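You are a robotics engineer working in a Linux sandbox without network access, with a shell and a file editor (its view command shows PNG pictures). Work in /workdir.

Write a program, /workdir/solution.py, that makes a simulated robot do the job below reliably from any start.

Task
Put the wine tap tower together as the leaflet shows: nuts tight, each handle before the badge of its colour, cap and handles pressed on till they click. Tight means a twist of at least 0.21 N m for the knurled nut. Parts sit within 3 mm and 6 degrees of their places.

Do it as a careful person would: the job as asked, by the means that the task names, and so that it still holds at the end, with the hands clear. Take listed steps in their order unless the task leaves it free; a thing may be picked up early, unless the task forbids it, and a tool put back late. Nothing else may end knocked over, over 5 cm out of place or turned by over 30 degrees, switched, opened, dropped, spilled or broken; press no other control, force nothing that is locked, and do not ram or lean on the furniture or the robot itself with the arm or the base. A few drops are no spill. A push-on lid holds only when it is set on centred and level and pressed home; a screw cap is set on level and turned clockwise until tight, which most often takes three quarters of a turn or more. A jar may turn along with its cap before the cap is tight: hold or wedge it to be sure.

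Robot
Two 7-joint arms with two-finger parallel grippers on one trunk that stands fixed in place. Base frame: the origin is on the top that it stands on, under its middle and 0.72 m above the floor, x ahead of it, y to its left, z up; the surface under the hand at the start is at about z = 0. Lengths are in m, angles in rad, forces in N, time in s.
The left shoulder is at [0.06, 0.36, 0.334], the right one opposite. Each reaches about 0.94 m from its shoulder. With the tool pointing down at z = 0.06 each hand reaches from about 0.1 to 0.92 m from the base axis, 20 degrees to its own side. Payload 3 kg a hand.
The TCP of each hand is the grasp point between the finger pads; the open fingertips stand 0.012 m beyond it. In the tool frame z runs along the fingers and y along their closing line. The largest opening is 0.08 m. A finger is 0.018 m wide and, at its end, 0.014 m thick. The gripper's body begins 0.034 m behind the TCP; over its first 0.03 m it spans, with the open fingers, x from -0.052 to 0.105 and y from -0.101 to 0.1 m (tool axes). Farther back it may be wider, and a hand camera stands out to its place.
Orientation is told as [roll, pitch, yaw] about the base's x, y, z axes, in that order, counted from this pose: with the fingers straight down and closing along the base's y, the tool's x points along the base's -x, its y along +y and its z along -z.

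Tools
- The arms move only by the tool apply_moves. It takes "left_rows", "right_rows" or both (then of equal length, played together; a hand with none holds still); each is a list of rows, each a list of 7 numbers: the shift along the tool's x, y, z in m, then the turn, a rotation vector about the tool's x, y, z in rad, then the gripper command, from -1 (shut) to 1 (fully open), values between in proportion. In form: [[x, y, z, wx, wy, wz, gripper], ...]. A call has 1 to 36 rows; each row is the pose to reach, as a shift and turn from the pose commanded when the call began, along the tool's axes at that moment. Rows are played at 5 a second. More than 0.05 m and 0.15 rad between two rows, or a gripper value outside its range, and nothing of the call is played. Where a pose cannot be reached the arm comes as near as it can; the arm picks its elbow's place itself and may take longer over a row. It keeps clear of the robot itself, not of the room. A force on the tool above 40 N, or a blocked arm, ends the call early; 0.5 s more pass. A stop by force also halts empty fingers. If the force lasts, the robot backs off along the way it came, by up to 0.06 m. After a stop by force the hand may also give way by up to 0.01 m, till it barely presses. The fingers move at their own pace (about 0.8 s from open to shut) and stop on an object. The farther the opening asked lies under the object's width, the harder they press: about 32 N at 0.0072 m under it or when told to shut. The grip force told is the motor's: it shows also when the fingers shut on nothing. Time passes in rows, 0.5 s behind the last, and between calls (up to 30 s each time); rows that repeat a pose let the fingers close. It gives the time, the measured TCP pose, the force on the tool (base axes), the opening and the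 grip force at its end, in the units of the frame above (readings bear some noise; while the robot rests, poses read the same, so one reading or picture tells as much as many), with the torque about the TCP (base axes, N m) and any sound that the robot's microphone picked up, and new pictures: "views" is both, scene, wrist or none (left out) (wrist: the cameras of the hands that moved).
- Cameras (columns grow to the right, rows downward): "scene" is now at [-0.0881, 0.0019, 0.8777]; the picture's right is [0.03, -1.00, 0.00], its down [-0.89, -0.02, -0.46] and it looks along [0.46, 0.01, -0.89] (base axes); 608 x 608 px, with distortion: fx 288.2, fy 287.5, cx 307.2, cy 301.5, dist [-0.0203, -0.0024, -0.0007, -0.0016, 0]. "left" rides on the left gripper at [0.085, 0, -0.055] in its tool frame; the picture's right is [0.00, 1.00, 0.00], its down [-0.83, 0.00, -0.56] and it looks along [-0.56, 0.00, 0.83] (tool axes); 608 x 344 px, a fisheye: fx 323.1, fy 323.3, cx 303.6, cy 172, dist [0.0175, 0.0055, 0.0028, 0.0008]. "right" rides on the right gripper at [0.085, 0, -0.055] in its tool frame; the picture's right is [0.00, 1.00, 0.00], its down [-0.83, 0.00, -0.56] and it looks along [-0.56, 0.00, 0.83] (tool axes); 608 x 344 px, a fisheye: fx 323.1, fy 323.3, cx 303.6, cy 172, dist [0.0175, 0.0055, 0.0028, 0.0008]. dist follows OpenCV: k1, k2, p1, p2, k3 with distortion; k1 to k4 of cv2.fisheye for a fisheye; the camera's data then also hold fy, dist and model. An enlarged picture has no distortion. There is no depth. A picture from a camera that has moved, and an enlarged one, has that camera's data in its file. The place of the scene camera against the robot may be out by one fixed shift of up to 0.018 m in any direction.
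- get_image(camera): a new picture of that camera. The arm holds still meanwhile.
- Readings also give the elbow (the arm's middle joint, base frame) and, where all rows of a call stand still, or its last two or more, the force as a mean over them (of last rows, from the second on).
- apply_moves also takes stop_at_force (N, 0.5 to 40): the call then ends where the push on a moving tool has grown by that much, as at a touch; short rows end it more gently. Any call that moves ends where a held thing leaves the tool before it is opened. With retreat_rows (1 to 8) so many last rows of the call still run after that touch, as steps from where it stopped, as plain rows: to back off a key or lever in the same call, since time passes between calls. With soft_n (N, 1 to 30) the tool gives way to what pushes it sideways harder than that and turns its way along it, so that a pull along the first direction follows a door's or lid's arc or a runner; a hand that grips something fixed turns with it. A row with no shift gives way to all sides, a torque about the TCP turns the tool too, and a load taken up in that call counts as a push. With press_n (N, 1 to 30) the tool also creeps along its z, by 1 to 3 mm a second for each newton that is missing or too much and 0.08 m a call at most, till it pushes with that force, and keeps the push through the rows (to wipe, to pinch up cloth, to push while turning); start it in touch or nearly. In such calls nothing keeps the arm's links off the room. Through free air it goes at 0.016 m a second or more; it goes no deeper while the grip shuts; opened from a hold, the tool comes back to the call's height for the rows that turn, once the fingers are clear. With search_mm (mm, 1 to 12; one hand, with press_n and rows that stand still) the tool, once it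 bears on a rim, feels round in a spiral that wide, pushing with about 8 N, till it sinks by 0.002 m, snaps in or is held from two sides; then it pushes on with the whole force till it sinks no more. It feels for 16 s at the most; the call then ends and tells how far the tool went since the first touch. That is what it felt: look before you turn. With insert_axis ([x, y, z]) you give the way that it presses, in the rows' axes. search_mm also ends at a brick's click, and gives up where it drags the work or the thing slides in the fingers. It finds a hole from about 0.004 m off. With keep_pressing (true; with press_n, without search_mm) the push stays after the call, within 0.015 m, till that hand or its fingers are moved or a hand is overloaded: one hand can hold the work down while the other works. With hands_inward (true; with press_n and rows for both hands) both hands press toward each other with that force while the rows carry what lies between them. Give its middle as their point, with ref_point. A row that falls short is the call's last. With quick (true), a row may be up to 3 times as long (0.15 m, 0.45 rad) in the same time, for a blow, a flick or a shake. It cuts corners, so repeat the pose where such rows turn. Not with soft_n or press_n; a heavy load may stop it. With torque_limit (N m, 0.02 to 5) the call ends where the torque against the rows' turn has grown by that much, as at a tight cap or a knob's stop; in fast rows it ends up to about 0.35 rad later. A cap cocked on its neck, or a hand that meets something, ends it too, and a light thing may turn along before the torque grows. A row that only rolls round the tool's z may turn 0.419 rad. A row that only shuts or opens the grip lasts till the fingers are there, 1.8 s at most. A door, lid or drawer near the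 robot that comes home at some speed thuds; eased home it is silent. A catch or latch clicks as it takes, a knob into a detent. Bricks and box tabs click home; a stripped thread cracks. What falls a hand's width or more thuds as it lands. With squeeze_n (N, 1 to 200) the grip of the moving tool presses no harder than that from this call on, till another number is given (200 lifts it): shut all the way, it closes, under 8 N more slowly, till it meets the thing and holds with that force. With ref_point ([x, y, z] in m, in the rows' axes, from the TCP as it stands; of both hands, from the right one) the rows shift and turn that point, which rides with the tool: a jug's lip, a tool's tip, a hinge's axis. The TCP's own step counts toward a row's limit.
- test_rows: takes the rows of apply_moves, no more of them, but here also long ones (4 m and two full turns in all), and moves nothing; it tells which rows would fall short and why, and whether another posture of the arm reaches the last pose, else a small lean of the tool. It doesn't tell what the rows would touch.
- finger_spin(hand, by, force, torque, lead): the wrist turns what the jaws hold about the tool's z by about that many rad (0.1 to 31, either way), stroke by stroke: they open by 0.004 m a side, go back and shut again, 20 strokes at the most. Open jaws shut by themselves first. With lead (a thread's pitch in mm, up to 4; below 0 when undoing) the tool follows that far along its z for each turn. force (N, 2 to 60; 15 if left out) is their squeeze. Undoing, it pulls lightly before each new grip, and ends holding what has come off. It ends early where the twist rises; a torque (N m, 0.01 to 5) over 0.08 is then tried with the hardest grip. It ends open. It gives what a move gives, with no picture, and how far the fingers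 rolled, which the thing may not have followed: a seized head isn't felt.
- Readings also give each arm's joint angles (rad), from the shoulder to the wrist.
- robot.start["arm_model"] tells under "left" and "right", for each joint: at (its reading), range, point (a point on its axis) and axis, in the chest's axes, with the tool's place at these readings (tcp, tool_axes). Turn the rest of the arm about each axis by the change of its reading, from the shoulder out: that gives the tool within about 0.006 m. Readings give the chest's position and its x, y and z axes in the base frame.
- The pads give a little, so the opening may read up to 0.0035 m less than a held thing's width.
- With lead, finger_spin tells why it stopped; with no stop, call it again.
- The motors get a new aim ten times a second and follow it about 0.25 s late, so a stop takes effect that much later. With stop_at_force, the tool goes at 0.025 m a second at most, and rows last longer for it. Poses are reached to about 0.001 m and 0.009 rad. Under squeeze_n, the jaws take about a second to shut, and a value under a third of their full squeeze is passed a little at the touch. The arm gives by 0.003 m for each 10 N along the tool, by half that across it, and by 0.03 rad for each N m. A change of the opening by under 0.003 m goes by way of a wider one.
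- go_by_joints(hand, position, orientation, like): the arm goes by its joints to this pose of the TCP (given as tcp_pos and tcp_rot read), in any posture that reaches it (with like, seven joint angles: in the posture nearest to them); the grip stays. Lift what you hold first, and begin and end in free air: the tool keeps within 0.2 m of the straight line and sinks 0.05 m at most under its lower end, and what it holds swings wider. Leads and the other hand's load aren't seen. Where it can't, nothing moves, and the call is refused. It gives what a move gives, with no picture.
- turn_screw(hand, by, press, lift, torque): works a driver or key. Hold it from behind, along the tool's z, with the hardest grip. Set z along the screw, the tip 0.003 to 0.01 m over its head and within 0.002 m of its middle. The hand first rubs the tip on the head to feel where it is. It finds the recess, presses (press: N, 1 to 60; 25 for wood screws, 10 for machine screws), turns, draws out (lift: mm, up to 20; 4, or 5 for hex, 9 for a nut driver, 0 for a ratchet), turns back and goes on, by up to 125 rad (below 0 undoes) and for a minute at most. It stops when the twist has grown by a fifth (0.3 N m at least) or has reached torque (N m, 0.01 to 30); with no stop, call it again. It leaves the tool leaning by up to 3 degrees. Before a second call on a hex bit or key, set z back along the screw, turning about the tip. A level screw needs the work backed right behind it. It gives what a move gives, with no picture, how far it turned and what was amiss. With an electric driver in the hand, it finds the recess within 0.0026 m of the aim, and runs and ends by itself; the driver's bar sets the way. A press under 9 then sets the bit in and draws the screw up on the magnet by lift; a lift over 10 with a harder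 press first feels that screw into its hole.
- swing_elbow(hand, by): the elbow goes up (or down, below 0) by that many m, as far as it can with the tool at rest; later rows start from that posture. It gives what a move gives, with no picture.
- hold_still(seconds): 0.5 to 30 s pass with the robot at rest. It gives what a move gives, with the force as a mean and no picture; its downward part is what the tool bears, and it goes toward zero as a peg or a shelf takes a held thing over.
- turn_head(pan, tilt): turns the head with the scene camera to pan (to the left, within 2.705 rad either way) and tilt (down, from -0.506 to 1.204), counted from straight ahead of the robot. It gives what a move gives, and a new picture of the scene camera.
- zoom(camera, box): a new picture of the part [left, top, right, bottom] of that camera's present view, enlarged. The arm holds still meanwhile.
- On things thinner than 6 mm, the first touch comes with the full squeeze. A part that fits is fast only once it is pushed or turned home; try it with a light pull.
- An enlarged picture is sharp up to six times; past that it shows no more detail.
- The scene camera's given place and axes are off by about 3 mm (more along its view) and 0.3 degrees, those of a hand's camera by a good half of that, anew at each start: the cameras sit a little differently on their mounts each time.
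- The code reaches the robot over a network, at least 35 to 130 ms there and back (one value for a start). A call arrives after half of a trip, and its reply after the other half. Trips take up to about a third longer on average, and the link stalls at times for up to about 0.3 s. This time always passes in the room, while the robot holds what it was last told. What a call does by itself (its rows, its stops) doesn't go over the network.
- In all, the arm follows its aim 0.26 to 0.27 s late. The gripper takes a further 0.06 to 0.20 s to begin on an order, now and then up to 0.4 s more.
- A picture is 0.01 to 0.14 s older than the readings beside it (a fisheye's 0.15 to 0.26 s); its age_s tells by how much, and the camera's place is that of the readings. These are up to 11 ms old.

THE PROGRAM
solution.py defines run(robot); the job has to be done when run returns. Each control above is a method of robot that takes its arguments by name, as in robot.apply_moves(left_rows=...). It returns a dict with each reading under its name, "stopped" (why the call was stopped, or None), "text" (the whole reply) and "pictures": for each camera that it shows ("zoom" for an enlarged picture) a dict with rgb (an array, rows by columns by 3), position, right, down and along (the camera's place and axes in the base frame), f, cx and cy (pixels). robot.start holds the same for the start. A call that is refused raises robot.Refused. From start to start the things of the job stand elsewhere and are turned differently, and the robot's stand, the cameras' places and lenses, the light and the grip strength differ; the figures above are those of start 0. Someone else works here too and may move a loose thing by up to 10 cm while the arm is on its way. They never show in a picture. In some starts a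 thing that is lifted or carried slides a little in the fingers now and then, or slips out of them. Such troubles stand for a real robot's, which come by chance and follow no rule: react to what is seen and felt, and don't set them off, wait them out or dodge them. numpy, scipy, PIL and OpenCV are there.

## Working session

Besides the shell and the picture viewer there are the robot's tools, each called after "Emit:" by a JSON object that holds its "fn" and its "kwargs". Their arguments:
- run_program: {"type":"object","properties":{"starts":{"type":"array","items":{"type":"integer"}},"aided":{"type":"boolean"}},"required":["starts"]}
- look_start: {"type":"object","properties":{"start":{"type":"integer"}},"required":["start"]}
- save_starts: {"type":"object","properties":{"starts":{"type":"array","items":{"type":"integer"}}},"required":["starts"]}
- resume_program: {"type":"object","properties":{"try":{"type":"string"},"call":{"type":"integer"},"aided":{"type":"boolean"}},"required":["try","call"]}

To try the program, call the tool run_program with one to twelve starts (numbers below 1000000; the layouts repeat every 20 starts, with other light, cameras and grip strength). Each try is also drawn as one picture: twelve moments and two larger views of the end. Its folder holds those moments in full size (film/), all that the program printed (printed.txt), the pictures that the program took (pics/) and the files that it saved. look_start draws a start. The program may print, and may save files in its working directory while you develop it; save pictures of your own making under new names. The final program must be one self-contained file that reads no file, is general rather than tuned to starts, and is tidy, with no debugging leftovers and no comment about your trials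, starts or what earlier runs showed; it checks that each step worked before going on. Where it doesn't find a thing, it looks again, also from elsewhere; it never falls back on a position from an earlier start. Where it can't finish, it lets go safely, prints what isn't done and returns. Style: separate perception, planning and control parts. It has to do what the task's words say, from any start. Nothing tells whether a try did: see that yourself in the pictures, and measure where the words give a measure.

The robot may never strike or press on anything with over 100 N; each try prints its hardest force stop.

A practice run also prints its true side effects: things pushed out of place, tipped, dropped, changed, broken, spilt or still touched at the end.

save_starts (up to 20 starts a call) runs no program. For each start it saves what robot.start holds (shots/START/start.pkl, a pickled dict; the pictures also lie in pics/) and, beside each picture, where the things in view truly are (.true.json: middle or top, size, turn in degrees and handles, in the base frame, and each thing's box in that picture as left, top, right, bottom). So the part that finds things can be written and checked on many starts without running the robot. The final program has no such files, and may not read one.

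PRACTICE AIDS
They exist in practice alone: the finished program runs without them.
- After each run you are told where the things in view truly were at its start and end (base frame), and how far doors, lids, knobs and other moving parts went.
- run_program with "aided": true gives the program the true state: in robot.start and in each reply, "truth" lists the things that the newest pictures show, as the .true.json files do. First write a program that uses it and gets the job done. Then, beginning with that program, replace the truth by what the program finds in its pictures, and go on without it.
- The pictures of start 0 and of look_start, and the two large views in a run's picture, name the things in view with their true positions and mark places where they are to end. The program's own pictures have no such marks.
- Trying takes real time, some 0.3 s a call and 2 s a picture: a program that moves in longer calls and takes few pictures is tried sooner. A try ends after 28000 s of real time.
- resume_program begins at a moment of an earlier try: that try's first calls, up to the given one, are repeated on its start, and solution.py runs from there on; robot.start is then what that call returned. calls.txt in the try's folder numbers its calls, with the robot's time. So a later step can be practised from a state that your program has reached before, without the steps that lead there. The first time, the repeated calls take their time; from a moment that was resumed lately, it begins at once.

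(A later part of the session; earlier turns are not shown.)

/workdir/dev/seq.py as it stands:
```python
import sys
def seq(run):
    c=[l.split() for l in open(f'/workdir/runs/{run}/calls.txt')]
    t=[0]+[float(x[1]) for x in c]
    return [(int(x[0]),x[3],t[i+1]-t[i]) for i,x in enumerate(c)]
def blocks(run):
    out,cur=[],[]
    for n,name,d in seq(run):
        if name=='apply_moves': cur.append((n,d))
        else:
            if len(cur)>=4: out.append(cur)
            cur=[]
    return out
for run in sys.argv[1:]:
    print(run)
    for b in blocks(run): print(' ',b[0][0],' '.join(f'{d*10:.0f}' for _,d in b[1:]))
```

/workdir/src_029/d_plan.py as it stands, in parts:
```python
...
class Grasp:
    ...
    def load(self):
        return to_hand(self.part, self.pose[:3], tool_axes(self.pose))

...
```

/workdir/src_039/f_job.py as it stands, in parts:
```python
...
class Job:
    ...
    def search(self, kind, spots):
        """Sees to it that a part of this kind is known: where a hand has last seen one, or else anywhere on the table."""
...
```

```bash
cd /workdir && for r in 041_start133 039_start113 040_start124 040_start125; do python3 dev/seq.py $r | awk 'NF>35 || NF==1' | cut -c1-260; done; grep -n "^THREAD" src/a_models.py; grep -E "roll|twist" runs/041_start133/printed.txt | sed -n 9,34p | cut -c1-170
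```

```text
041_start133
  216 14 8 16 36 10 22 8 8 8 14 35 15 22 8 13 36 16 22 8 7 8 12 36 12 22 14 36 14 22 8 14 36 14 22 8 14 31 12 18 9 12 85 12 10 7 12 14 10 16 10
  484 14 10 14 28 14 18 8 14 28 14 19 14 28 14 18 14 28 19 18 8 8 8 14 28 15 18 8 14 29 20 18 8 8 8 14 28 16 18 8 8 14 27 15 19 8 14 24 13 14 8 8 10 31 10 8 10 15 10 16 10
  584 14 14 22 14 14 14 22 10 14 14 22 10 15 14 22 22 13 8 14 22 18 13 14 22 22 14 14 22 10 14 14 21 12 14 8 14 22 10 14 8 14 22 17 14 8 8 14 22 14 14 8 8 14 22 10 14 14 20 10 12 10 35 12 9 8 12 29 12 16 10
  730 14 8 14 36 22 22 8 13 37 15 22 8 13 36 15 21 8 8 8 8 14 36 16 22 8 8 8 14 36 14 24 8 13 37 14 22 8 14 29 9 17 7 12 56 12 8 7 8 10 49 12 16 10
039_start113
  205 15 8 14 36 17 22 8 9 13 37 14 22 8 14 36 10 23 8 8 15 36 20 22 8 14 37 10 22 8 14 36 20 22 8 14 28 12 16 8 12 58 12 8 8 10 51 11 17 10
  459 14 14 29 10 18 14 28 12 18 9 14 30 14 18 14 29 16 19 8 8 8 8 14 28 10 18 9 13 29 16 18 14 28 18 17 9 16 28 20 18 14 29 12 18 12 29 10 8 13 15 15 16 10
  570 14 14 22 10 14 12 22 20 14 8 14 22 10 14 8 14 23 14 14 8 14 22 10 14 8 14 22 10 14 8 9 14 22 16 15 8 8 14 22 12 15 8 8 14 22 10 14 14 22 14 15 8 8 14 22 10 14 14 22 10 14 8 14 22 10 12 10 35 10 8 12 28 10 16 10
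  733 14 8 15 41 12 22 8 8 12 36 18 22 8 14 36 15 23 7 15 36 10 23 14 36 14 22 8 14 38 10 23 8 14 27 12 16 10 61 10 8 12 60 14 16 10
040_start124
  280 14 16 35 10 22 13 36 10 21 8 8 13 36 14 22 7 8 15 36 10 23 7 14 35 14 22 8 13 36 10 21 16 33 10 17 8 8 7 10 58 9 8 8 9 12 9 16 10
  619 14 18 31 10 20 15 32 10 19 8 8 7 14 32 14 17 16 32 9 20 7 8 8 8 15 32 14 19 14 32 9 18 8 13 32 10 19 8 14 37 9 20 14 17 9 10 8 9 30 12 8 9 24 9 16 9
  717 13 8 16 22 14 14 7 8 16 21 14 16 16 21 14 16 8 7 16 22 15 16 14 21 14 16 16 21 14 14 7 16 22 14 15 16 22 14 14 8 16 21 14 16 15 30 17 16 16 21 14 16 8 15 24 10 13 8 8 7 8 12 26 12 7 10 18 9 16 10
  819 13 8 14 35 10 22 7 16 36 9 22 16 37 9 22 8 13 36 9 22 8 15 37 14 22 7 16 37 9 22 14 28 10 15 8 8 11 26 11 8 8 7 8 8 12 10 9 16 10
040_start125
  207 16 14 36 8 22 14 35 10 22 7 14 35 14 22 8 15 36 14 21 8 14 35 10 22 13 36 10 22 7 14 25 10 15 8 8 11 69 9 10 9 12 10 15 15 10
  526 14 18 31 14 21 7 14 32 13 20 8 14 31 14 20 7 14 33 14 19 8 8 15 32 14 19 8 14 31 10 20 7 8 8 13 32 14 19 8 8 16 31 17 17 10 40 12 7 10 30 14 16 9
  616 14 7 16 22 10 13 8 16 21 10 15 14 22 9 14 8 7 8 14 22 9 16 13 30 17 14 7 14 22 9 17 14 21 10 17 21 22 17 14 7 8 8 22 22 18 13 8 8 14 21 14 16 8 21 22 17 16 7 8 16 23 7 15 12 55 15 8 7 18 11 12 15 10
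  735 14 8 15 37 10 21 14 36 9 22 8 13 36 10 23 8 7 14 36 9 22 10 16 36 10 23 13 36 10 21 16 24 10 14 7 8 8 11 29 15 8 11 16 12 16 9
229:THREAD_LEAD, THREAD_LENGTH = 0.002, 0.006
[ 651  941.5]   roll 0.21 True lim 0.34 total 19.6 T -0.12 [(0.206, -128.0)]
[ 769 1127.9]   roll 1.83 True lim 0.11 total 19.2 T -0.04 [(0.206, 13.0)]
[ 774 1138.0]   roll 0.33 True lim 0.32 total 19.6 T -0.1 [(0.206, 8.0)]
[ 780 1147.4]   roll 0.36 True lim 0.40 total 19.9 T -0.15 [(0.206, 7.0)]
```

```bash
cd /workdir && cat > dev/yaws.py <<'E'
import glob,json,numpy as np,os,sys,math
d='runs/'+sys.argv[1]; lo,hi=map(int,sys.argv[2:4])
calls=[l.split() for l in open(d+'/calls.txt')]
zs=sorted(glob.glob(d+'/pics/*_zoom.json'),key=lambda f:int(os.path.basename(f).split('_')[0]))
for c,f in zip([c for c in calls if c[3]=='zoom'],zs):
    j=json.load(open(f))
    if lo<=int(c[0])<=hi and j['position'][0]>0.05: print(c[0],j['position'],'yaw',round(math.degrees(math.atan2(-j['right'][0],j['right'][1]))))
E
python3 dev/yaws.py 040_start133 445 480; python3 dev/yaws.py 039_start113 425 460; awk '$1>=516 && $1<=565 {printf "%s:%.1f ", $1, $2-p} {p=$2}' runs/040_start133/calls.txt; echo; grep -E "roll" runs/041_*/printed.txt | cut -c10-130
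```

```text
450 [0.3309, -0.1833, 0.1452] yaw -172
467 [0.2869, 0.1411, 0.3692] yaw -46
480 [0.2873, 0.1409, 0.3525] yaw -46
425 [0.2777, -0.0814, 0.3674] yaw 0
431 [0.2772, -0.083, 0.3536] yaw 0
441 [0.1635, -0.2415, 0.1287] yaw 0
451 [0.2539, 0.0953, 0.3568] yaw 0
457 [0.2549, 0.0943, 0.3367] yaw 0
516:1.4 517:3.2 518:1.4 519:2.0 520:1.4 521:3.6 522:1.2 523:1.8 524:0.7 525:0.9 526:1.0 527:7.8 528:1.0 529:1.0 530:0.8 531:1.2 532:8.6 533:1.0 534:1.0 535:0.8 536:1.4 537:0.9 538:1.0 539:0.8 540:1.0 541:7.8 542:1.4 543:1.0 544:0.7 545:1.4 546:1.0 547:1.0 548:0.7 549:1.2 550:1.2 551:1.0 552:0.8 553:0.8 554:1.0 555:1.0 556:1.0 557:1.6 558:1.0 559:0.0 560:3.2 561:0.1 562:0.0 563:2.1 564:2.2 565:2.6 
start124/printed.txt:[ 246  387.9]   roll 2.15 True lim 0.11 total 19.6 T 0.08 [(0.206, -128.0)]
start124/printed.txt:[ 251  394.9]   roll 0.06 True lim 0.32 total 19.6 T 0.02 [(0.206, -132.0)]
start124/printed.txt:[ 255  400.3]   roll 0.08 True lim 0.34 total 19.7 T -0.14 [(0.206, -132.0)]
start124/printed.txt:[ 565  837.1]   roll 0.17 True lim 0.11 total 19.4 T 0.08 [(0.206, -90.0)]
start124/printed.txt:[ 569  843.3]   roll 0.11 True lim 0.33 total 19.5 T -0.08 [(0.206, -96.0)]
start124/printed.txt:[ 573  848.1]   roll 0.11 True lim 0.32 total 19.6 T -0.15 [(0.206, -96.0)]
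start124/printed.txt:[ 695 1020.3]   roll 0.22 True lim 0.11 total 19.5 T 0.04 [(0.206, -100.0)]
start124/printed.txt:[ 699 1028.6]   roll 0.34 True lim 0.34 total 19.8 T 0.02 [(0.206, -106.0)]
start124/printed.txt:[ 703 1036.8]   roll 0.37 True lim 0.34 total 20.2 T -0.22 [(0.206, -108.0)]
start124/printed.txt:[ 780 1151.6]   roll 2.10 True lim 0.11 total 19.5 T 0.11 [(0.206, 28.0)]
start124/printed.txt:[ 785 1159.8]   roll 0.14 True lim 0.35 total 19.7 T -0.03 [(0.206, 20.0)]
start124/printed.txt:[ 789 1164.8]   roll 0.14 True lim 0.36 total 19.8 T -0.14 [(0.206, 20.0)]
start125/printed.txt:[ 259  399.3]   roll 1.58 True lim 0.11 total 19.0 T -0.01 [(0.206, -99.0)]
start125/printed.txt:[ 263  406.7]   roll 0.11 True lim 0.40 total 19.1 T -0.01 [(0.206, -105.0)]
start125/printed.txt:[ 267  411.9]   roll 0.12 True lim 0.32 total 19.2 T -0.13 [(0.206, -105.0)]
start125/printed.txt:[ 553  833.1]   roll 1.59 True lim 0.11 total 19.2 T -0.03 [(0.206, -115.0)]
start125/printed.txt:[ 557  840.3]   roll 0.16 True lim 0.33 total 19.4 T -0.25 [(0.206, -124.0)]
start125/printed.txt:[ 561  844.1]   roll 0.02 True lim 0.36 total 19.4 T -0.12 [(0.206, -125.0)]
start125/printed.txt:[ 667  985.1]   roll 1.07 True lim 0.11 total 19.1 T -0.01 [(0.206, -85.0)]
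start125/printed.txt:[ 674  997.0]   roll 0.11 True lim 0.40 total 19.3 T -0.05 [(0.206, -92.0)]
start125/printed.txt:[ 678 1001.5]   roll 0.06 True lim 0.32 total 19.3 T -0.15 [(0.206, -92.0)]
start125/printed.txt:[ 750 1117.7]   roll 1.84 True lim 0.11 total 19.3 T -0.06 [(0.206, -139.0)]
start125/printed.txt:[ 756 1125.2]   roll 0.07 True lim 0.32 total 19.3 T -0.1 [(0.206, -143.0)]
start125/printed.txt:[ 760 1129.2]   roll 0.02 True lim 0.35 total 19.4 T -0.23 [(0.206, -145.0)]
start133/printed.txt:[ 253  374.4]   roll 2.01 True lim 0.11 total 19.4 T -0.11 [(0.206, -94.0)]
start133/printed.txt:[ 258  388.0]   roll 0.56 True lim 0.38 total 20.0 T -0.24 [(0.206, -100.0)]
start133/printed.txt:[ 263  393.5]   roll 0.04 True lim 0.32 total 20.0 T -0.11 [(0.206, -100.0)]
start133/printed.txt:[ 531  768.5]   roll 1.52 True lim 0.11 total 19.2 T -0.02 [(0.206, -94.0)]
start133/printed.txt:[ 537  776.9]   roll 0.10 True lim 0.32 total 19.3 T -0.06 [(0.206, -99.0)]
start133/printed.txt:[ 541  781.2]   roll 0.06 True lim 0.32 total 19.3 T -0.08 [(0.206, -99.0)]
start133/printed.txt:[ 642  927.8]   roll 1.14 True lim 0.11 total 19.2 T -0.02 [(0.206, -123.0)]
start133/printed.txt:[ 646  934.5]   roll 0.18 True lim 0.32 total 19.4 T -0.12 [(0.206, -127.0)]
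start133/printed.txt:[ 651  941.5]   roll 0.21 True lim 0.34 total 19.6 T -0.12 [(0.206, -128.0)]
start133/printed.txt:[ 769 1127.9]   roll 1.83 True lim 0.11 total 19.2 T -0.04 [(0.206, 13.0)]
start133/printed.txt:[ 774 1138.0]   roll 0.33 True lim 0.32 total 19.6 T -0.1 [(0.206, 8.0)]
start133/printed.txt:[ 780 1147.4]   roll 0.36 True lim 0.40 total 19.9 T -0.15 [(0.206, 7.0)]
```

```bash
cd /workdir && cat > solution.py <<'E'
import numpy as np
def run(robot):
    def show(tag,r):
        n=[(t['centre'],t['yaw']) for t in r.get('truth') or [] if 'nut' in t['name'] and abs(t['centre'][1]-0.094)<0.01][:1]
        print(tag,np.round(r['left_tcp_pos'],4).tolist(),round(r['left_tcp_rot'][2],3),'F',r['left_contact_force'],'T',r['left_wrist_torque'],r['left_width'],r['left_grasp_force'],n,(r.get('stopped') or '')[:70])
    show('start',robot.start)
    show('hold',robot.apply_moves(left_rows=[[0,0,0,0,0,0,-1]]*4,views='both'))
    show('open',robot.apply_moves(left_rows=[[0,0,0,0,0,0,-0.025]]*4,views='none'))
    show('shut',robot.apply_moves(left_rows=[[0,0,0,0,0,0,-1]]*6,views='none',squeeze_n=200))
    for k in range(24):
        show(k,robot.apply_moves(left_rows=[[0,0,0,0,0,0.015,-1]]*4,views='none'))
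E
```

```text
(no output)
```

Emit:
{"fn": "resume_program", "kwargs": {"try": "040_start133", "call": 555, "aided": true}}

```text
start 133: the program ran to its end; ended at 869 s after 27 calls; force stops 0; side effects: tap crown is still touched; picture: runs/042_start133/film.png
truly, at the start (base frame, m): brass lever middle [0.344, 0.448, 0.038], turned -90.0 degrees; nylon washer middle [0.297, 0.445, 0.012], turned -95.0 degrees; brass lever middle [0.344, 0.396, 0.038], turned -90.0 degrees; nylon washer middle [0.278, 0.393, 0.016], turned -99.0 degrees; brass lever middle [0.344, 0.344, 0.038], turned -90.0 degrees; nylon washer middle [0.264, 0.344, 0.02], turned -90.0 degrees; brass lever middle [0.344, 0.292, 0.038], turned -90.0 degrees; nylon washer middle [0.303, 0.329, 0.012], turned -93.0 degrees; knurled nut middle [0.244, -0.192, 0.019], turned -90.0 degrees; green handle middle [0.324, -0.296, 0.048], turned -90.0 degrees; knurled nut middle [0.244, -0.244, 0.019], turned -90.0 degrees; yellow handle middle [0.324, -0.192, 0.048], turned -90.0 degrees; knurled nut middle [0.267, -0.296, 0.019], turned -96.0 degrees; pink handle middle [0.324, -0.348, 0.048], turned -90.0 degrees; knurled nut middle [0.276, -0.346, 0.019], turned -93.0 degrees; red handle middle [0.324, -0.244, 0.048], turned -90.0 degrees
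truly, at the end (base frame, m): brass lever middle [0.334, 0.006, 0.212], turned -90.0 degrees; nylon washer middle [0.335, -0.082, 0.208], turned -77.0 degrees; brass lever middle [0.334, 0.094, 0.212], turned -84.0 degrees; nylon washer middle [0.333, 0.094, 0.208], turned -161.0 degrees; brass lever middle [0.334, 0.182, 0.212], turned -90.0 degrees; brass lever middle [0.334, -0.082, 0.212], turned -91.0 degrees; nylon washer middle [0.334, 0.006, 0.208], turned -93.0 degrees; knurled nut middle [0.334, 0.182, 0.206], turned -100.0 degrees; green handle middle [0.324, -0.296, 0.048], turned -90.0 degrees; knurled nut middle [0.244, -0.244, 0.019], turned -90.0 degrees; yellow handle middle [0.324, -0.192, 0.048], turned -90.0 degrees; knurled nut middle [0.267, -0.296, 0.019], turned -96.0 degrees; pink handle middle [0.324, -0.348, 0.048], turned -90.0 degrees; knurled nut middle [0.276, -0.346, 0.019], turned -93.0 degrees; red handle middle [0.324, -0.244, 0.048], turned -90.0 degrees; tower cap middle [0.435, 0.048, 0.246], turned -89.0 degrees
in row 3 (left hand): the torque grew by the amount asked; the
hold [0.3337, 0.0914, 0.214] 1.56 F [-0.1, 0.8, 0.7] T [0.07, 0.05, -0.12] 0.0209 22.4 [] 
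open [0.3337, 0.0915, 0.214] 1.569 F [0.5, -0.4, 0.1] T [0.02, -0.02, 0.02] 0.0387 0.1 [] 
shut [0.3337, 0.0914, 0.2139] 1.569 F [0.6, 0.7, -1.4] T [0.01, 0.0, 0.01] 0.0208 22.4 [] 
0 [0.3337, 0.0914, 0.2139] 1.566 F [-0.5, -0.3, 0.5] T [-0.02, 0.09, 0.51] 0.0208 21.8 [] 
1 [0.3337, 0.0915, 0.214] 1.555 F [-0.5, 0.6, 1.4] T [-0.05, 0.02, 0.49] 0.0209 22.3 [] 
2 [0.3337, 0.0915, 0.214] 1.536 F [-0.5, -0.2, 0.4] T [-0.01, 0.06, 0.54] 0.0213 21.9 [] 
3 [0.3336, 0.0915, 0.214] 1.528 F [-0.6, -0.6, 0.1] T [-0.03, -0.05, 0.54] 0.0213 21.6 [] 
4 [0.3336, 0.0915, 0.214] 1.506 F [0.0, -0.8, -0.9] T [-0.04, 0.02, 0.5] 0.0214 21.4 [] 
5 [0.3335, 0.0915, 0.214] 1.498 F [0.9, -1.0, -0.2] T [0.01, 0.12, 0.54] 0.0211 22.1 [] 
6 [0.3335, 0.0915, 0.214] 1.473 F [-0.2, -0.6, 0.0] T [0.06, 0.03, 0.41] 0.0212 21.7 [] 
7 [0.3335, 0.0916, 0.214] 1.463 F [-0.4, 0.3, 0.4] T [-0.01, 0.01, 0.53] 0.0212 22.3 [] 
8 [0.3334, 0.0915, 0.214] 1.447 F [0.2, 0.1, 0.3] T [-0.01, -0.01, 0.49] 0.0215 22.0 [] 
9 [0.3334, 0.0916, 0.214] 1.431 F [0.3, 0.2, 0.5] T [0.07, 0.12, 0.36] 0.0214 21.9 [] 
10 [0.3334, 0.0916, 0.214] 1.419 F [1.6, -0.2, 0.2] T [0.0, 0.17, 0.48] 0.0214 22.0 [] 
11 [0.3334, 0.0918, 0.214] 1.409 F [-0.2, 0.6, 0.1] T [-0.14, 0.03, 0.56] 0.0215 22.2 [] 
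12 [0.3333, 0.0919, 0.214] 1.4 F [-0.6, 0.7, 0.1] T [-0.29, 0.0, 0.82] 0.0215 22.0 [] 
13 [0.3335, 0.0921, 0.2141] 1.389 F [-0.8, 1.1, 0.2] T [-0.36, -0.03, 0.93] 0.0215 22.0 [] 
14 [0.3334, 0.0921, 0.2141] 1.375 F [-0.6, 5.7, 0.3] T [-0.39, -0.09, 0.96] 0.0216 21.5 [] 
15 [0.3334, 0.0921, 0.2141] 1.37 F [-0.5, 5.0, 0.7] T [-0.56, -0.11, 1.25] 0.0216 22.4 [] 
16 [0.3334, 0.0923, 0.2141] 1.36 F [-2.2, 5.6, 0.2] T [-0.76, -0.31, 1.45] 0.0216 22.0 [] 
17 [0.3332, 0.0922, 0.2141] 1.318 F [-1.1, 5.2, 0.2] T [-0.38, -0.35, 0.73] 0.0217 22.0 [] 
18 [0.3333, 0.0924, 0.2142] 1.305 F [-1.0, 5.3, 0.3] T [-0.42, -0.33, 0.84] 0.0217 21.9 [] 
19 [0.3333, 0.0924, 0.2142] 1.292 F [-5.0, 5.5, 1.1] T [-0.34, -0.27, 0.75] 0.0217 21.9 [] 
20 [0.3333, 0.0925, 0.2142] 1.28 F [-6.0, 4.8, 2.2] T [-0.4, -0.34, 0.8] 0.0217 22.2 [] 
21 [0.3333, 0.0925, 0.2142] 1.258 F [-5.5, 4.2, 0.6] T [-0.32, -0.35, 0.73] 0.0217 22.3 [] 
22 [0.3333, 0.0926, 0.2142] 1.241 F [-1.5, 5.6, 0.4] T [-0.29, -0.29, 0.63] 0.0217 21.6 [] 
23 [0.3333, 0.0925, 0.2142] 1.224 F [-5.5, 5.3, 1.8] T [-0.26, -0.3, 0.55] 0.0217 22.1 []
```

```bash
cd /workdir && cp solution.py dev/probe_twist.py && cp final_039.py solution.py
```

```text
(no output)
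```

```bash
cd /workdir && cat > solution.py <<'E'
import numpy as np
def run(robot):
    def show(tag,r):
        n=[t['yaw'] for t in r.get('truth') or [] if 'nut' in t['name'] and abs(t['centre'][1]-0.182)<0.01][:1]
        print(tag,round(r['left_tcp_rot'][2],3),'F',round(float(np.linalg.norm(r['left_contact_force'])),1),'T',r['left_wrist_torque'][2],r['left_width'],n,(r.get('stopped') or '')[:40])
    show('start',robot.start)
    show('open',robot.apply_moves(left_rows=[[0,0,0,0,0,0,-0.025]]*4,views='both'))
    show('shut',robot.apply_moves(left_rows=[[0,0,0,0,0,0,-1]]*6,views='none',squeeze_n=200))
    for k in range(40):
        show(k,robot.apply_moves(left_rows=[[0,0,0,0,0,0.006 if k<12 else 0.02,-1]]*4,views='none'))
E
```

```text
(no output)
```

Emit:
{"fn": "resume_program", "kwargs": {"try": "041_start133", "call": 263, "aided": true}}

```text
start 133: the program ran to its end; ended at 465 s after 42 calls; force stops 0; side effects: tap nut is still touched; picture: runs/043_start133/film.png
truly, at the start (base frame, m): brass lever middle [0.344, 0.448, 0.038], turned -90.0 degrees; nylon washer middle [0.297, 0.445, 0.012], turned -95.0 degrees; brass lever middle [0.344, 0.396, 0.038], turned -90.0 degrees; nylon washer middle [0.278, 0.393, 0.016], turned -99.0 degrees; brass lever middle [0.344, 0.344, 0.038], turned -90.0 degrees; nylon washer middle [0.264, 0.344, 0.02], turned -90.0 degrees; brass lever middle [0.344, 0.292, 0.038], turned -90.0 degrees; nylon washer middle [0.303, 0.329, 0.012], turned -93.0 degrees; knurled nut middle [0.244, -0.192, 0.019], turned -90.0 degrees; green handle middle [0.324, -0.296, 0.048], turned -90.0 degrees; knurled nut middle [0.244, -0.244, 0.019], turned -90.0 degrees; yellow handle middle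 [0.324, -0.192, 0.048], turned -90.0 degrees; knurled nut middle [0.267, -0.296, 0.019], turned -96.0 degrees; pink handle middle [0.324, -0.348, 0.048], turned -90.0 degrees; knurled nut middle [0.276, -0.346, 0.019], turned -93.0 degrees; red handle middle [0.324, -0.244, 0.048], turned -90.0 degrees
truly, at the end (base frame, m): brass lever middle [0.344, 0.448, 0.038], turned -90.0 degrees; nylon washer middle [0.297, 0.445, 0.012], turned -95.0 degrees; brass lever middle [0.344, 0.396, 0.038], turned -90.0 degrees; nylon washer middle [0.278, 0.393, 0.016], turned -99.0 degrees; brass lever middle [0.334, 0.182, 0.212], turned -88.0 degrees; brass lever middle [0.344, 0.292, 0.038], turned -90.0 degrees; nylon washer middle [0.303, 0.329, 0.012], turned -93.0 degrees; knurled nut middle [0.334, 0.182, 0.206], turned -104.0 degrees; green handle middle [0.324, -0.296, 0.048], turned -90.0 degrees; knurled nut middle [0.244, -0.244, 0.019], turned -90.0 degrees; yellow handle middle [0.324, -0.192, 0.048], turned -90.0 degrees; knurled nut middle [0.267, -0.296, 0.019], turned -96.0 degrees; pink handle middle [0.324, -0.348, 0.048], turned -90.0 degrees; knurled nut middle [0.276, -0.346, 0.019], turned -93.0 degrees; red handle middle [0.324, -0.244, 0.048], turned -90.0 degrees; tower cap middle [0.434, 0.05, 0.243], turned -90.0 degrees
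start 1.119 F 0.7 T 0.01 0.0308 [-101.0] stopped in row 4 (left hand): the torque
open 1.119 F 0.8 T 0.0 0.0385 [-101.0] 
shut 1.119 F 2.0 T -0.02 0.0309 [-101.0] 
0 1.119 F 0.4 T -0.01 0.0309 [-101.0] 
1 1.115 F 1.2 T 0.21 0.0309 [-101.0] 
2 1.112 F 5.9 T 0.19 0.0309 [-101.0] 
3 1.108 F 4.5 T 0.21 0.0309 [-101.0] 
4 1.099 F 2.1 T 0.34 0.0309 [-101.0] 
5 1.096 F 3.1 T 0.16 0.0309 [-102.0] 
6 1.092 F 0.6 T 0.28 0.0309 [-102.0] 
7 1.082 F 1.3 T 0.28 0.0309 [-102.0] 
8 1.08 F 1.1 T 0.25 0.0309 [-102.0] 
9 1.07 F 0.9 T 0.26 0.031 [-102.0] 
10 1.068 F 1.2 T 0.24 0.031 [-102.0] 
11 1.058 F 2.1 T 0.31 0.031 [-103.0] 
12 1.038 F 2.5 T 0.26 0.031 [-103.0] 
13 1.019 F 1.4 T 0.21 0.0312 [-103.0] 
14 1.0 F 1.4 T 0.25 0.0313 [-103.0] 
15 0.981 F 4.0 T 0.22 0.0313 [-103.0] 
16 0.962 F 4.1 T 0.22 0.0314 [-103.0] 
17 0.941 F 0.9 T 0.22 0.0314 [-103.0] 
18 0.922 F 1.1 T 0.24 0.0314 [-103.0] 
19 0.901 F 3.6 T 0.24 0.0314 [-103.0] 
20 0.88 F 2.9 T 0.2 0.0314 [-103.0] 
21 0.859 F 4.7 T 0.23 0.0314 [-104.0] 
22 0.838 F 0.4 T 0.16 0.0315 [-104.0] 
23 0.813 F 4.2 T 0.14 0.0315 [-104.0] 
24 0.794 F 1.5 T 0.2 0.0315 [-104.0] 
25 0.773 F 4.1 T 0.14 0.0314 [-104.0] 
26 0.756 F 1.3 T 0.14 0.0314 [-104.0] 
27 0.731 F 1.1 T 0.16 0.0314 [-104.0] 
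28 0.715 F 1.0 T 0.16 0.0313 [-104.0] 
29 0.689 F 0.2 T 0.07 0.0315 [-104.0] 
30 0.674 F 2.3 T 0.07 0.0315 [-104.0] 
31 0.654 F 1.8 T 0.04 0.0314 [-104.0] 
32 0.632 F 3.1 T 0.02 0.0311 [-104.0] 
33 0.607 F 4.0 T 0.01 0.031 [-104.0] 
34 0.588 F 1.4 T -0.03 0.0307 [-104.0] 
35 0.572 F 1.4 T -0.02 0.0306 [-104.0] 
36 0.555 F 4.8 T 0.23 0.0309 [-104.0] 
37 0.537 F 1.6 T 0.36 0.0309 [-104.0] 
38 0.52 F 2.3 T 0.34 0.0309 [-104.0] 
39 0.501 F 2.6 T 0.33 0.031 [-104.0]
```

```bash
cd /workdir && cp solution.py dev/probe_twist.py && cp final_039.py solution.py
```

```text
(no output)
```

```bash
cd /workdir && ls runs | sed 's/_start.*//' | uniq -c | awk '{printf "%s(%s) ",$2,$1}'; echo; for d in runs/00* runs/01*; do n=$(grep -c -i -E "torque|twist|roll| T " $d/printed.txt 2>/dev/null); [ "$n" -gt 8 ] && echo $d $n; done | head -20; grep -l -i "crack" runs/*/printed.txt | head; ls *.md dev/*.md notes* 2>/dev/null
```

```text
002(1) 003(1) 004(1) 005(1) 006(1) 007(1) 008(1) 009(1) 010(1) 011(1) 012(1) 013(1) 014(1) 015(1) 016(1) 017(1) 018(1) 019(1) 020(6) 021(1) 022(1) 023(1) 024(1) 025(1) 026(6) 027(1) 028(6) 029(12) 030(1) 031(12) 032(1) 033(1) 034(6) 035(12) 036(12) 037(12) 038(12) 039(12) 040(12) 041(3) 042(1) 043(1) 
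runs/005_start5 14
runs/007_start5 10
runs/009_start5 17
runs/010_start5 20
runs/011_start5 11
runs/012_start5 20
runs/015_start5 16
runs/016_start5 9
runs/017_start5 32
runs/018_start5 36
```

```bash
cd /workdir && python3 - <<'E'
import glob,re,numpy as np
rows=[]
for f in sorted(glob.glob('runs/0[2-4]*/printed.txt')):
    cur=[]
    for l in open(f):
        m=re.search(r'roll (\S+) (True|False) lim (\S+) total (\S+) T \S+ \[\(\S+, (\S+)\)\]',l)
        if m: cur.append((float(m[1]),m[2]=='True',float(m[3]),float(m[4]),float(m[5])))
        elif 'mounted nut' in l and cur:
            light=[c for c in cur if c[2]<0.2]
            if light and light[-1][1]:
                y0=light[-1][4]; rows.append((f.split('/')[1],[int((y0-c[4]+180)%360-180) for c in cur if c[2]>0.2],[c[0] for c in cur if c[2]>0.2]))
            cur=[]
d=np.array([r[1][-1] for r in rows if r[1]]); print(len(d),dict(zip(*np.unique(d,return_counts=True))))
for r in rows:
    if r[1] and (r[1][-1]<=3 or r[1][-1]>14 or len(r[1])>3): print(r)
E
```

```text
144 {np.int64(0): np.int64(3), np.int64(1): np.int64(2), np.int64(2): np.int64(1), np.int64(3): np.int64(3), np.int64(4): np.int64(11), np.int64(5): np.int64(29), np.int64(6): np.int64(37), np.int64(7): np.int64(31), np.int64(8): np.int64(15), np.int64(9): np.int64(6), np.int64(10): np.int64(2), np.int64(13): np.int64(2), np.int64(15): np.int64(1), np.int64(17): np.int64(1)}
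('026_start13', [-2, 0, 0, 1], [0.39, 0.6, 0.42, 0.45])
('029_start3', [2, 2], [0.08, 0.09])
('036_start40', [-1, 0, 0], [0.6, 0.1, 0.14])
('036_start43', [2, 3], [0.21, 0.02])
('036_start45', [0, 0], [0.02, 0.02])
('036_start53', [-2, -171, 17, -145, 13, 13], [0.6, 0.59, 0.6, 0.59, 0.35, 0.01])
('036_start53', [137, -85, 55, -176, -42, 92, -134, -2, 4, 5], [0.6, 0.61, 0.6, 0.6, 0.6, 0.6, 0.6, 0.59, 0.37, 0.4])
('036_start8', [0, 1, 1], [0.59, 0.08, 0.08])
('038_start72', [3, 3], [0.29, 0.31])
('038_start73', [3, 3], [0.06, 0.03])
('038_start75', [14, 17], [0.47, 0.05])
('038_start83', [-5, 0, 0, 0], [0.06, 0.59, 0.04, 0.04])
('038_start84', [15, 15], [0.26, 0.1])
```

```bash
cd /workdir && cmp solution.py final_039.py && echo same && wc -l solution.py && ls src && grep -n "def screw_down" -A95 solution.py
```

```text
same
2429 solution.py
a_models.py
b_vision.py
c_find.py
d_plan.py
e_ctrl.py
f_job.py
2318:    def screw_down(self, arm, nut, down):
2319-        """Turns a nut in strokes with a light grip, then with the full one. Returns whether it withstood the twist twice running."""
2320-        opening = NUT.grip_width + NUT.play
2321-        first, stroke = stroke_range(down.tip, opening + 0.002, arm.reach, self.world.obstacles(without=nut))
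2322-
2323-        def grip(height, force):
2324-            arm.set_fingers(opening)
2325-            back = wrapped(first - arm.pose[3] - stroke / 2) + stroke / 2
2326-            if back > 0.1:
2327-                arm.roll(-back, 0.4)
2328-            arm.settle(np.array([*nut.foot[:2], height, first, 0.0]), 0.0007)
2329-            arm.set_fingers(Arm.SHUT, squeeze_n=force)
2330-            if abs(arm.width - NUT.grip_width) > 0.003:
2331-                raise Trouble("the nut is not between the fingers")
2332-
2333-        self.go(arm, *(np.array([*(nut.tip + rise * UP), yaw, 0.0]) for rise, yaw in ((0.04, first), (0, first), (0, first - stroke))))
2334-        turned, proofs = 0.0, 0
2335-        try:
2336-            while turned < 40 and proofs < 2:
2337-                height = max(nut.tip[2] - THREAD_LEAD * turned / (2 * math.pi), down.tip[2])
2338-                if not proofs:
2339-                    grip(height, 10)
2340-                    angle, stiff = arm.roll(stroke, 0.2, torque_limit=0.11)
2341-                    turned += angle
2342-                    if not stiff and turned < 23:
2343-                        continue
2344-                grip(height, 200)
2345-                angle, stiff = arm.roll(0.6, 0.02, torque_limit=self.TIGHT + float(np.clip(arm.reading("wrist_torque")[2], 0, 0.08)))
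2346-                turned += angle
2347-                proofs = proofs + 1 if stiff else 0
2348-        finally:
2349-            self.let_go(arm, opening)
2350-        return proofs == 2
2351-
2352-    def tighten(self, nut):
2353-        down = nut.moved(-THREAD_LENGTH * UP)
2354-        for _ in range(3):
2355-            try:
2356-                tight = self.screw_down(self.active, nut, down)
2357-            except Trouble as trouble:
2358-                print(f"  {trouble}")
2359-                tight = False
2360-            seen = self.inspect(down)
2361-            if seen is not None:
2362-                nut.foot = np.array([*down.foot[:2], seen.foot[2]])
2363-                if tight and in_place(seen, down):
2364-                    return
2365-        raise Trouble("the nut does not screw down tight")
2366-
2367-    # ---------------------------------------------------------------- the leaflet's steps
2368-
2369-    def on_tap(self, kind, number):
2370-        rim = self.tower.taps[number].foot
2371-        if kind is LEVER:
2372-            return Seat(kind, rim + kind.seat * UP, rim, -kind.seat - 0.001)
2373-        return Seat(kind, rim + kind.seat * UP, self.levers[number].tip)
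2374-
2375-    def fit_cap(self):
2376-        rim = self.tower.column.foot
2377-        self.mount(Seat(CAP, rim + CAP.seat * UP, rim, CAP.sunk))
2378-
2379-    def fit_lever(self, number):
2380-        self.levers[number] = self.mount(self.on_tap(LEVER, number))
2381-
2382-    def fit_washer(self, number):
2383-        self.mount(self.on_tap(WASHER, number))
2384-
2385-    def fit_nut(self, number):
2386-        seat = self.on_tap(NUT, number)
2387-        nut = self.mount(seat)
2388-        nut.foot, nut.axis = seat.foot, UP
2389-        self.tighten(nut)
2390-
2391-    def fit_handle(self, number):
2392-        self.mount(self.on_tap(HANDLES[self.tower.colours[number]], number))
2393-
2394-    def steps(self):
2395-        """The name of each step, and what does it."""
2396-        yield "the cap", self.fit_cap
2397-        parts = (("lever", self.fit_lever), ("washer", self.fit_washer), ("nut", self.fit_nut))
2398-        for fits, numbers in ((parts, (0,)), (parts, (1, 2, 3)), ((("handle", self.fit_handle),), (0, 1, 2, 3))):
2399-            for name, fit in fits:
2400-                for number in numbers:
2401-                    yield f"the {name} of tap {number + 1}", partial(fit, number)
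2402-
2403-    def withdraw(self, arm):
2404-        """Lowers what the hand may still hold until it rests on something, lets go and takes the hand away."""
2405-        try:
2406-            if arm.load is not None:
2407-                self.set_down(arm, arm.width + arm.load.kind.play)
2408-            self.rest(arm)
2409-        except (Trouble, Dropped) as trouble:
2410-            print(f"  {trouble}")
2411-
2412-    def run(self):
2413-        to_do = dict(self.steps())
```

```bash
cd /workdir && grep -n "TIGHT" solution.py && grep -n "def roll" -A32 solution.py && grep -n "def reading" -A12 solution.py && cat dev/probe_twist.py && cat dev/build.sh && ls runs | tail -30
```

```text
1854:    TIGHT = 0.32        # N m, half as much again as is asked
2345:                angle, stiff = arm.roll(0.6, 0.02, torque_limit=self.TIGHT + float(np.clip(arm.reading("wrist_torque")[2], 0, 0.08)))
1838:    def roll(self, angle, step, **options):
1839-        """Turns the upright tool clockwise, following a thread. Returns how far, and whether the twist stopped it."""
1840-        halfway = self.pose[3] - angle / 2
1841-        angles = np.linspace(0, angle, math.ceil(abs(angle) / step) + 1)[1:].tolist()
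1842-        stopped = self.play([[0.0, 0.0, THREAD_LEAD * turned / (2 * math.pi), 0.0, 0.0, turned, self.grip_command()] for turned in angles],
1843-                            **options)
1844-        return angle / 2 + wrapped(halfway - self.pose[3]), "torque" in stopped
1845-
1846-
1847-# ======================================================================================
1848-# The job
1849-# ======================================================================================
1850-
1851-class Job:
1852-    ATTEMPTS = 20
1853-    WIDE = 0.17         # the radius of a picture that takes in a whole tray
1854-    TIGHT = 0.32        # N m, half as much again as is asked
1855-
1856-    def __init__(self, robot):
1857-        self.link = Link(robot)
1858-        self.arms = {name: Arm(self.link, name) for name in ("left", "right")}
1859-        self.cameras = Cameras(self.link, self.arms)
1860-        self.world = World({hand: arm.reach for hand, arm in self.arms.items()}, np.array(robot.start["pictures"]["scene"]["position"]))
1861-        self.tower, self.active = None, None
1862-        self.levers = {}        # by the number of the tap
1863-        self.pictures = []      # of the table as it was last known
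1864-        self.hints = []         # places where something may have changed since
1865-        self.mirages = []       # parts that were not there when the hand came
1866-        self.failures = []      # grasps that did not work
1867-        self.stubborn = []      # parts as they lay when a hand did not get hold of them, or did not get them home
1868-
1869-    # ---------------------------------------------------------------- getting about
1870-
1716:    def reading(self, what):
1717-        return self.link.readings[f"{self.name}_{what}"]
1718-
1719-    @property
1720-    def position(self):
1721-        return np.array(self.reading("tcp_pos"))
1722-
1723-    @property
1724-    def axes(self):
1725-        return Rotation.from_euler("xyz", self.reading("tcp_rot")).as_matrix() @ self.DOWNWARD
1726-
1727-    @property
1728-    def pose(self):
import numpy as np
def run(robot):
    def show(tag,r):
        n=[t['yaw'] for t in r.get('truth') or [] if 'nut' in t['name'] and abs(t['centre'][1]-0.182)<0.01][:1]
        print(tag,round(r['left_tcp_rot'][2],3),'F',round(float(np.linalg.norm(r['left_contact_force'])),1),'T',r['left_wrist_torque'][2],r['left_width'],n,(r.get('stopped') or '')[:40])
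    show('start',robot.start)
    show('open',robot.apply_moves(left_rows=[[0,0,0,0,0,0,-0.025]]*4,views='both'))
    show('shut',robot.apply_moves(left_rows=[[0,0,0,0,0,0,-1]]*6,views='none',squeeze_n=200))
    for k in range(40):
        show(k,robot.apply_moves(left_rows=[[0,0,0,0,0,0.006 if k<12 else 0.02,-1]]*4,views='none'))
#!/bin/bash
cd /workdir; cat src/[a-f]_*.py > solution.py
if [ "$1" = force ]; then sed -e '/^#FORCE/r dev/force.py' dev/hook.py >> solution.py; echo "SALT=${2:-0}" >> solution.py; elif [ "$1" != final ]; then cat dev/hook.py >> solution.py; fi
python3 -m py_compile solution.py && wc -l solution.py
038_start86
039_start112
039_start113
039_start114
039_start115
039_start116
039_start117
039_start118
039_start119
039_start120
039_start121
039_start122
039_start123
040_start124
040_start125
040_start126
040_start127
040_start128
040_start129
040_start130
040_start131
040_start132
040_start133
040_start134
040_start135
041_start124
041_start125
041_start133
042_start133
043_start133
```

```bash
cd /workdir && ls runs/040_start133 && cat runs/040_start133/printed.txt | tail -40 && ls runs/043* && cat runs/043*/printed.txt | tail -80
```

```text
calls.txt
film
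film.png
pics
printed.txt
solution.py
done: the cap
done: the lever of tap 1
done: the washer of tap 1
done: the nut of tap 1
done: the lever of tap 2
done: the lever of tap 3
done: the lever of tap 4
done: the washer of tap 2
done: the washer of tap 3
done: the washer of tap 4
  the nut is no longer where it was
done: the nut of tap 2
  the nut is no longer where it was
done: the nut of tap 3
  the nut is no longer where it was
done: the nut of tap 4
done: the handle of tap 1
done: the handle of tap 2
done: the handle of tap 3
done: the handle of tap 4
calls.txt
film
film.png
pics
printed.txt
solution.py
start 1.119 F 0.7 T 0.01 0.0308 [-101.0] stopped in row 4 (left hand): the torque
open 1.119 F 0.8 T 0.0 0.0385 [-101.0] 
shut 1.119 F 2.0 T -0.02 0.0309 [-101.0] 
0 1.119 F 0.4 T -0.01 0.0309 [-101.0] 
1 1.115 F 1.2 T 0.21 0.0309 [-101.0] 
2 1.112 F 5.9 T 0.19 0.0309 [-101.0] 
3 1.108 F 4.5 T 0.21 0.0309 [-101.0] 
4 1.099 F 2.1 T 0.34 0.0309 [-101.0] 
5 1.096 F 3.1 T 0.16 0.0309 [-102.0] 
6 1.092 F 0.6 T 0.28 0.0309 [-102.0] 
7 1.082 F 1.3 T 0.28 0.0309 [-102.0] 
8 1.08 F 1.1 T 0.25 0.0309 [-102.0] 
9 1.07 F 0.9 T 0.26 0.031 [-102.0] 
10 1.068 F 1.2 T 0.24 0.031 [-102.0] 
11 1.058 F 2.1 T 0.31 0.031 [-103.0] 
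12 1.038 F 2.5 T 0.26 0.031 [-103.0] 
13 1.019 F 1.4 T 0.21 0.0312 [-103.0] 
14 1.0 F 1.4 T 0.25 0.0313 [-103.0] 
15 0.981 F 4.0 T 0.22 0.0313 [-103.0] 
16 0.962 F 4.1 T 0.22 0.0314 [-103.0] 
17 0.941 F 0.9 T 0.22 0.0314 [-103.0] 
18 0.922 F 1.1 T 0.24 0.0314 [-103.0] 
19 0.901 F 3.6 T 0.24 0.0314 [-103.0] 
20 0.88 F 2.9 T 0.2 0.0314 [-103.0] 
21 0.859 F 4.7 T 0.23 0.0314 [-104.0] 
22 0.838 F 0.4 T 0.16 0.0315 [-104.0] 
23 0.813 F 4.2 T 0.14 0.0315 [-104.0] 
24 0.794 F 1.5 T 0.2 0.0315 [-104.0] 
25 0.773 F 4.1 T 0.14 0.0314 [-104.0] 
26 0.756 F 1.3 T 0.14 0.0314 [-104.0] 
27 0.731 F 1.1 T 0.16 0.0314 [-104.0] 
28 0.715 F 1.0 T 0.16 0.0313 [-104.0] 
29 0.689 F 0.2 T 0.07 0.0315 [-104.0] 
30 0.674 F 2.3 T 0.07 0.0315 [-104.0] 
31 0.654 F 1.8 T 0.04 0.0314 [-104.0] 
32 0.632 F 3.1 T 0.02 0.0311 [-104.0] 
33 0.607 F 4.0 T 0.01 0.031 [-104.0] 
34 0.588 F 1.4 T -0.03 0.0307 [-104.0] 
35 0.572 F 1.4 T -0.02 0.0306 [-104.0] 
36 0.555 F 4.8 T 0.23 0.0309 [-104.0] 
37 0.537 F 1.6 T 0.36 0.0309 [-104.0] 
38 0.52 F 2.3 T 0.34 0.0309 [-104.0] 
39 0.501 F 2.6 T 0.33 0.031 [-104.0] 
```

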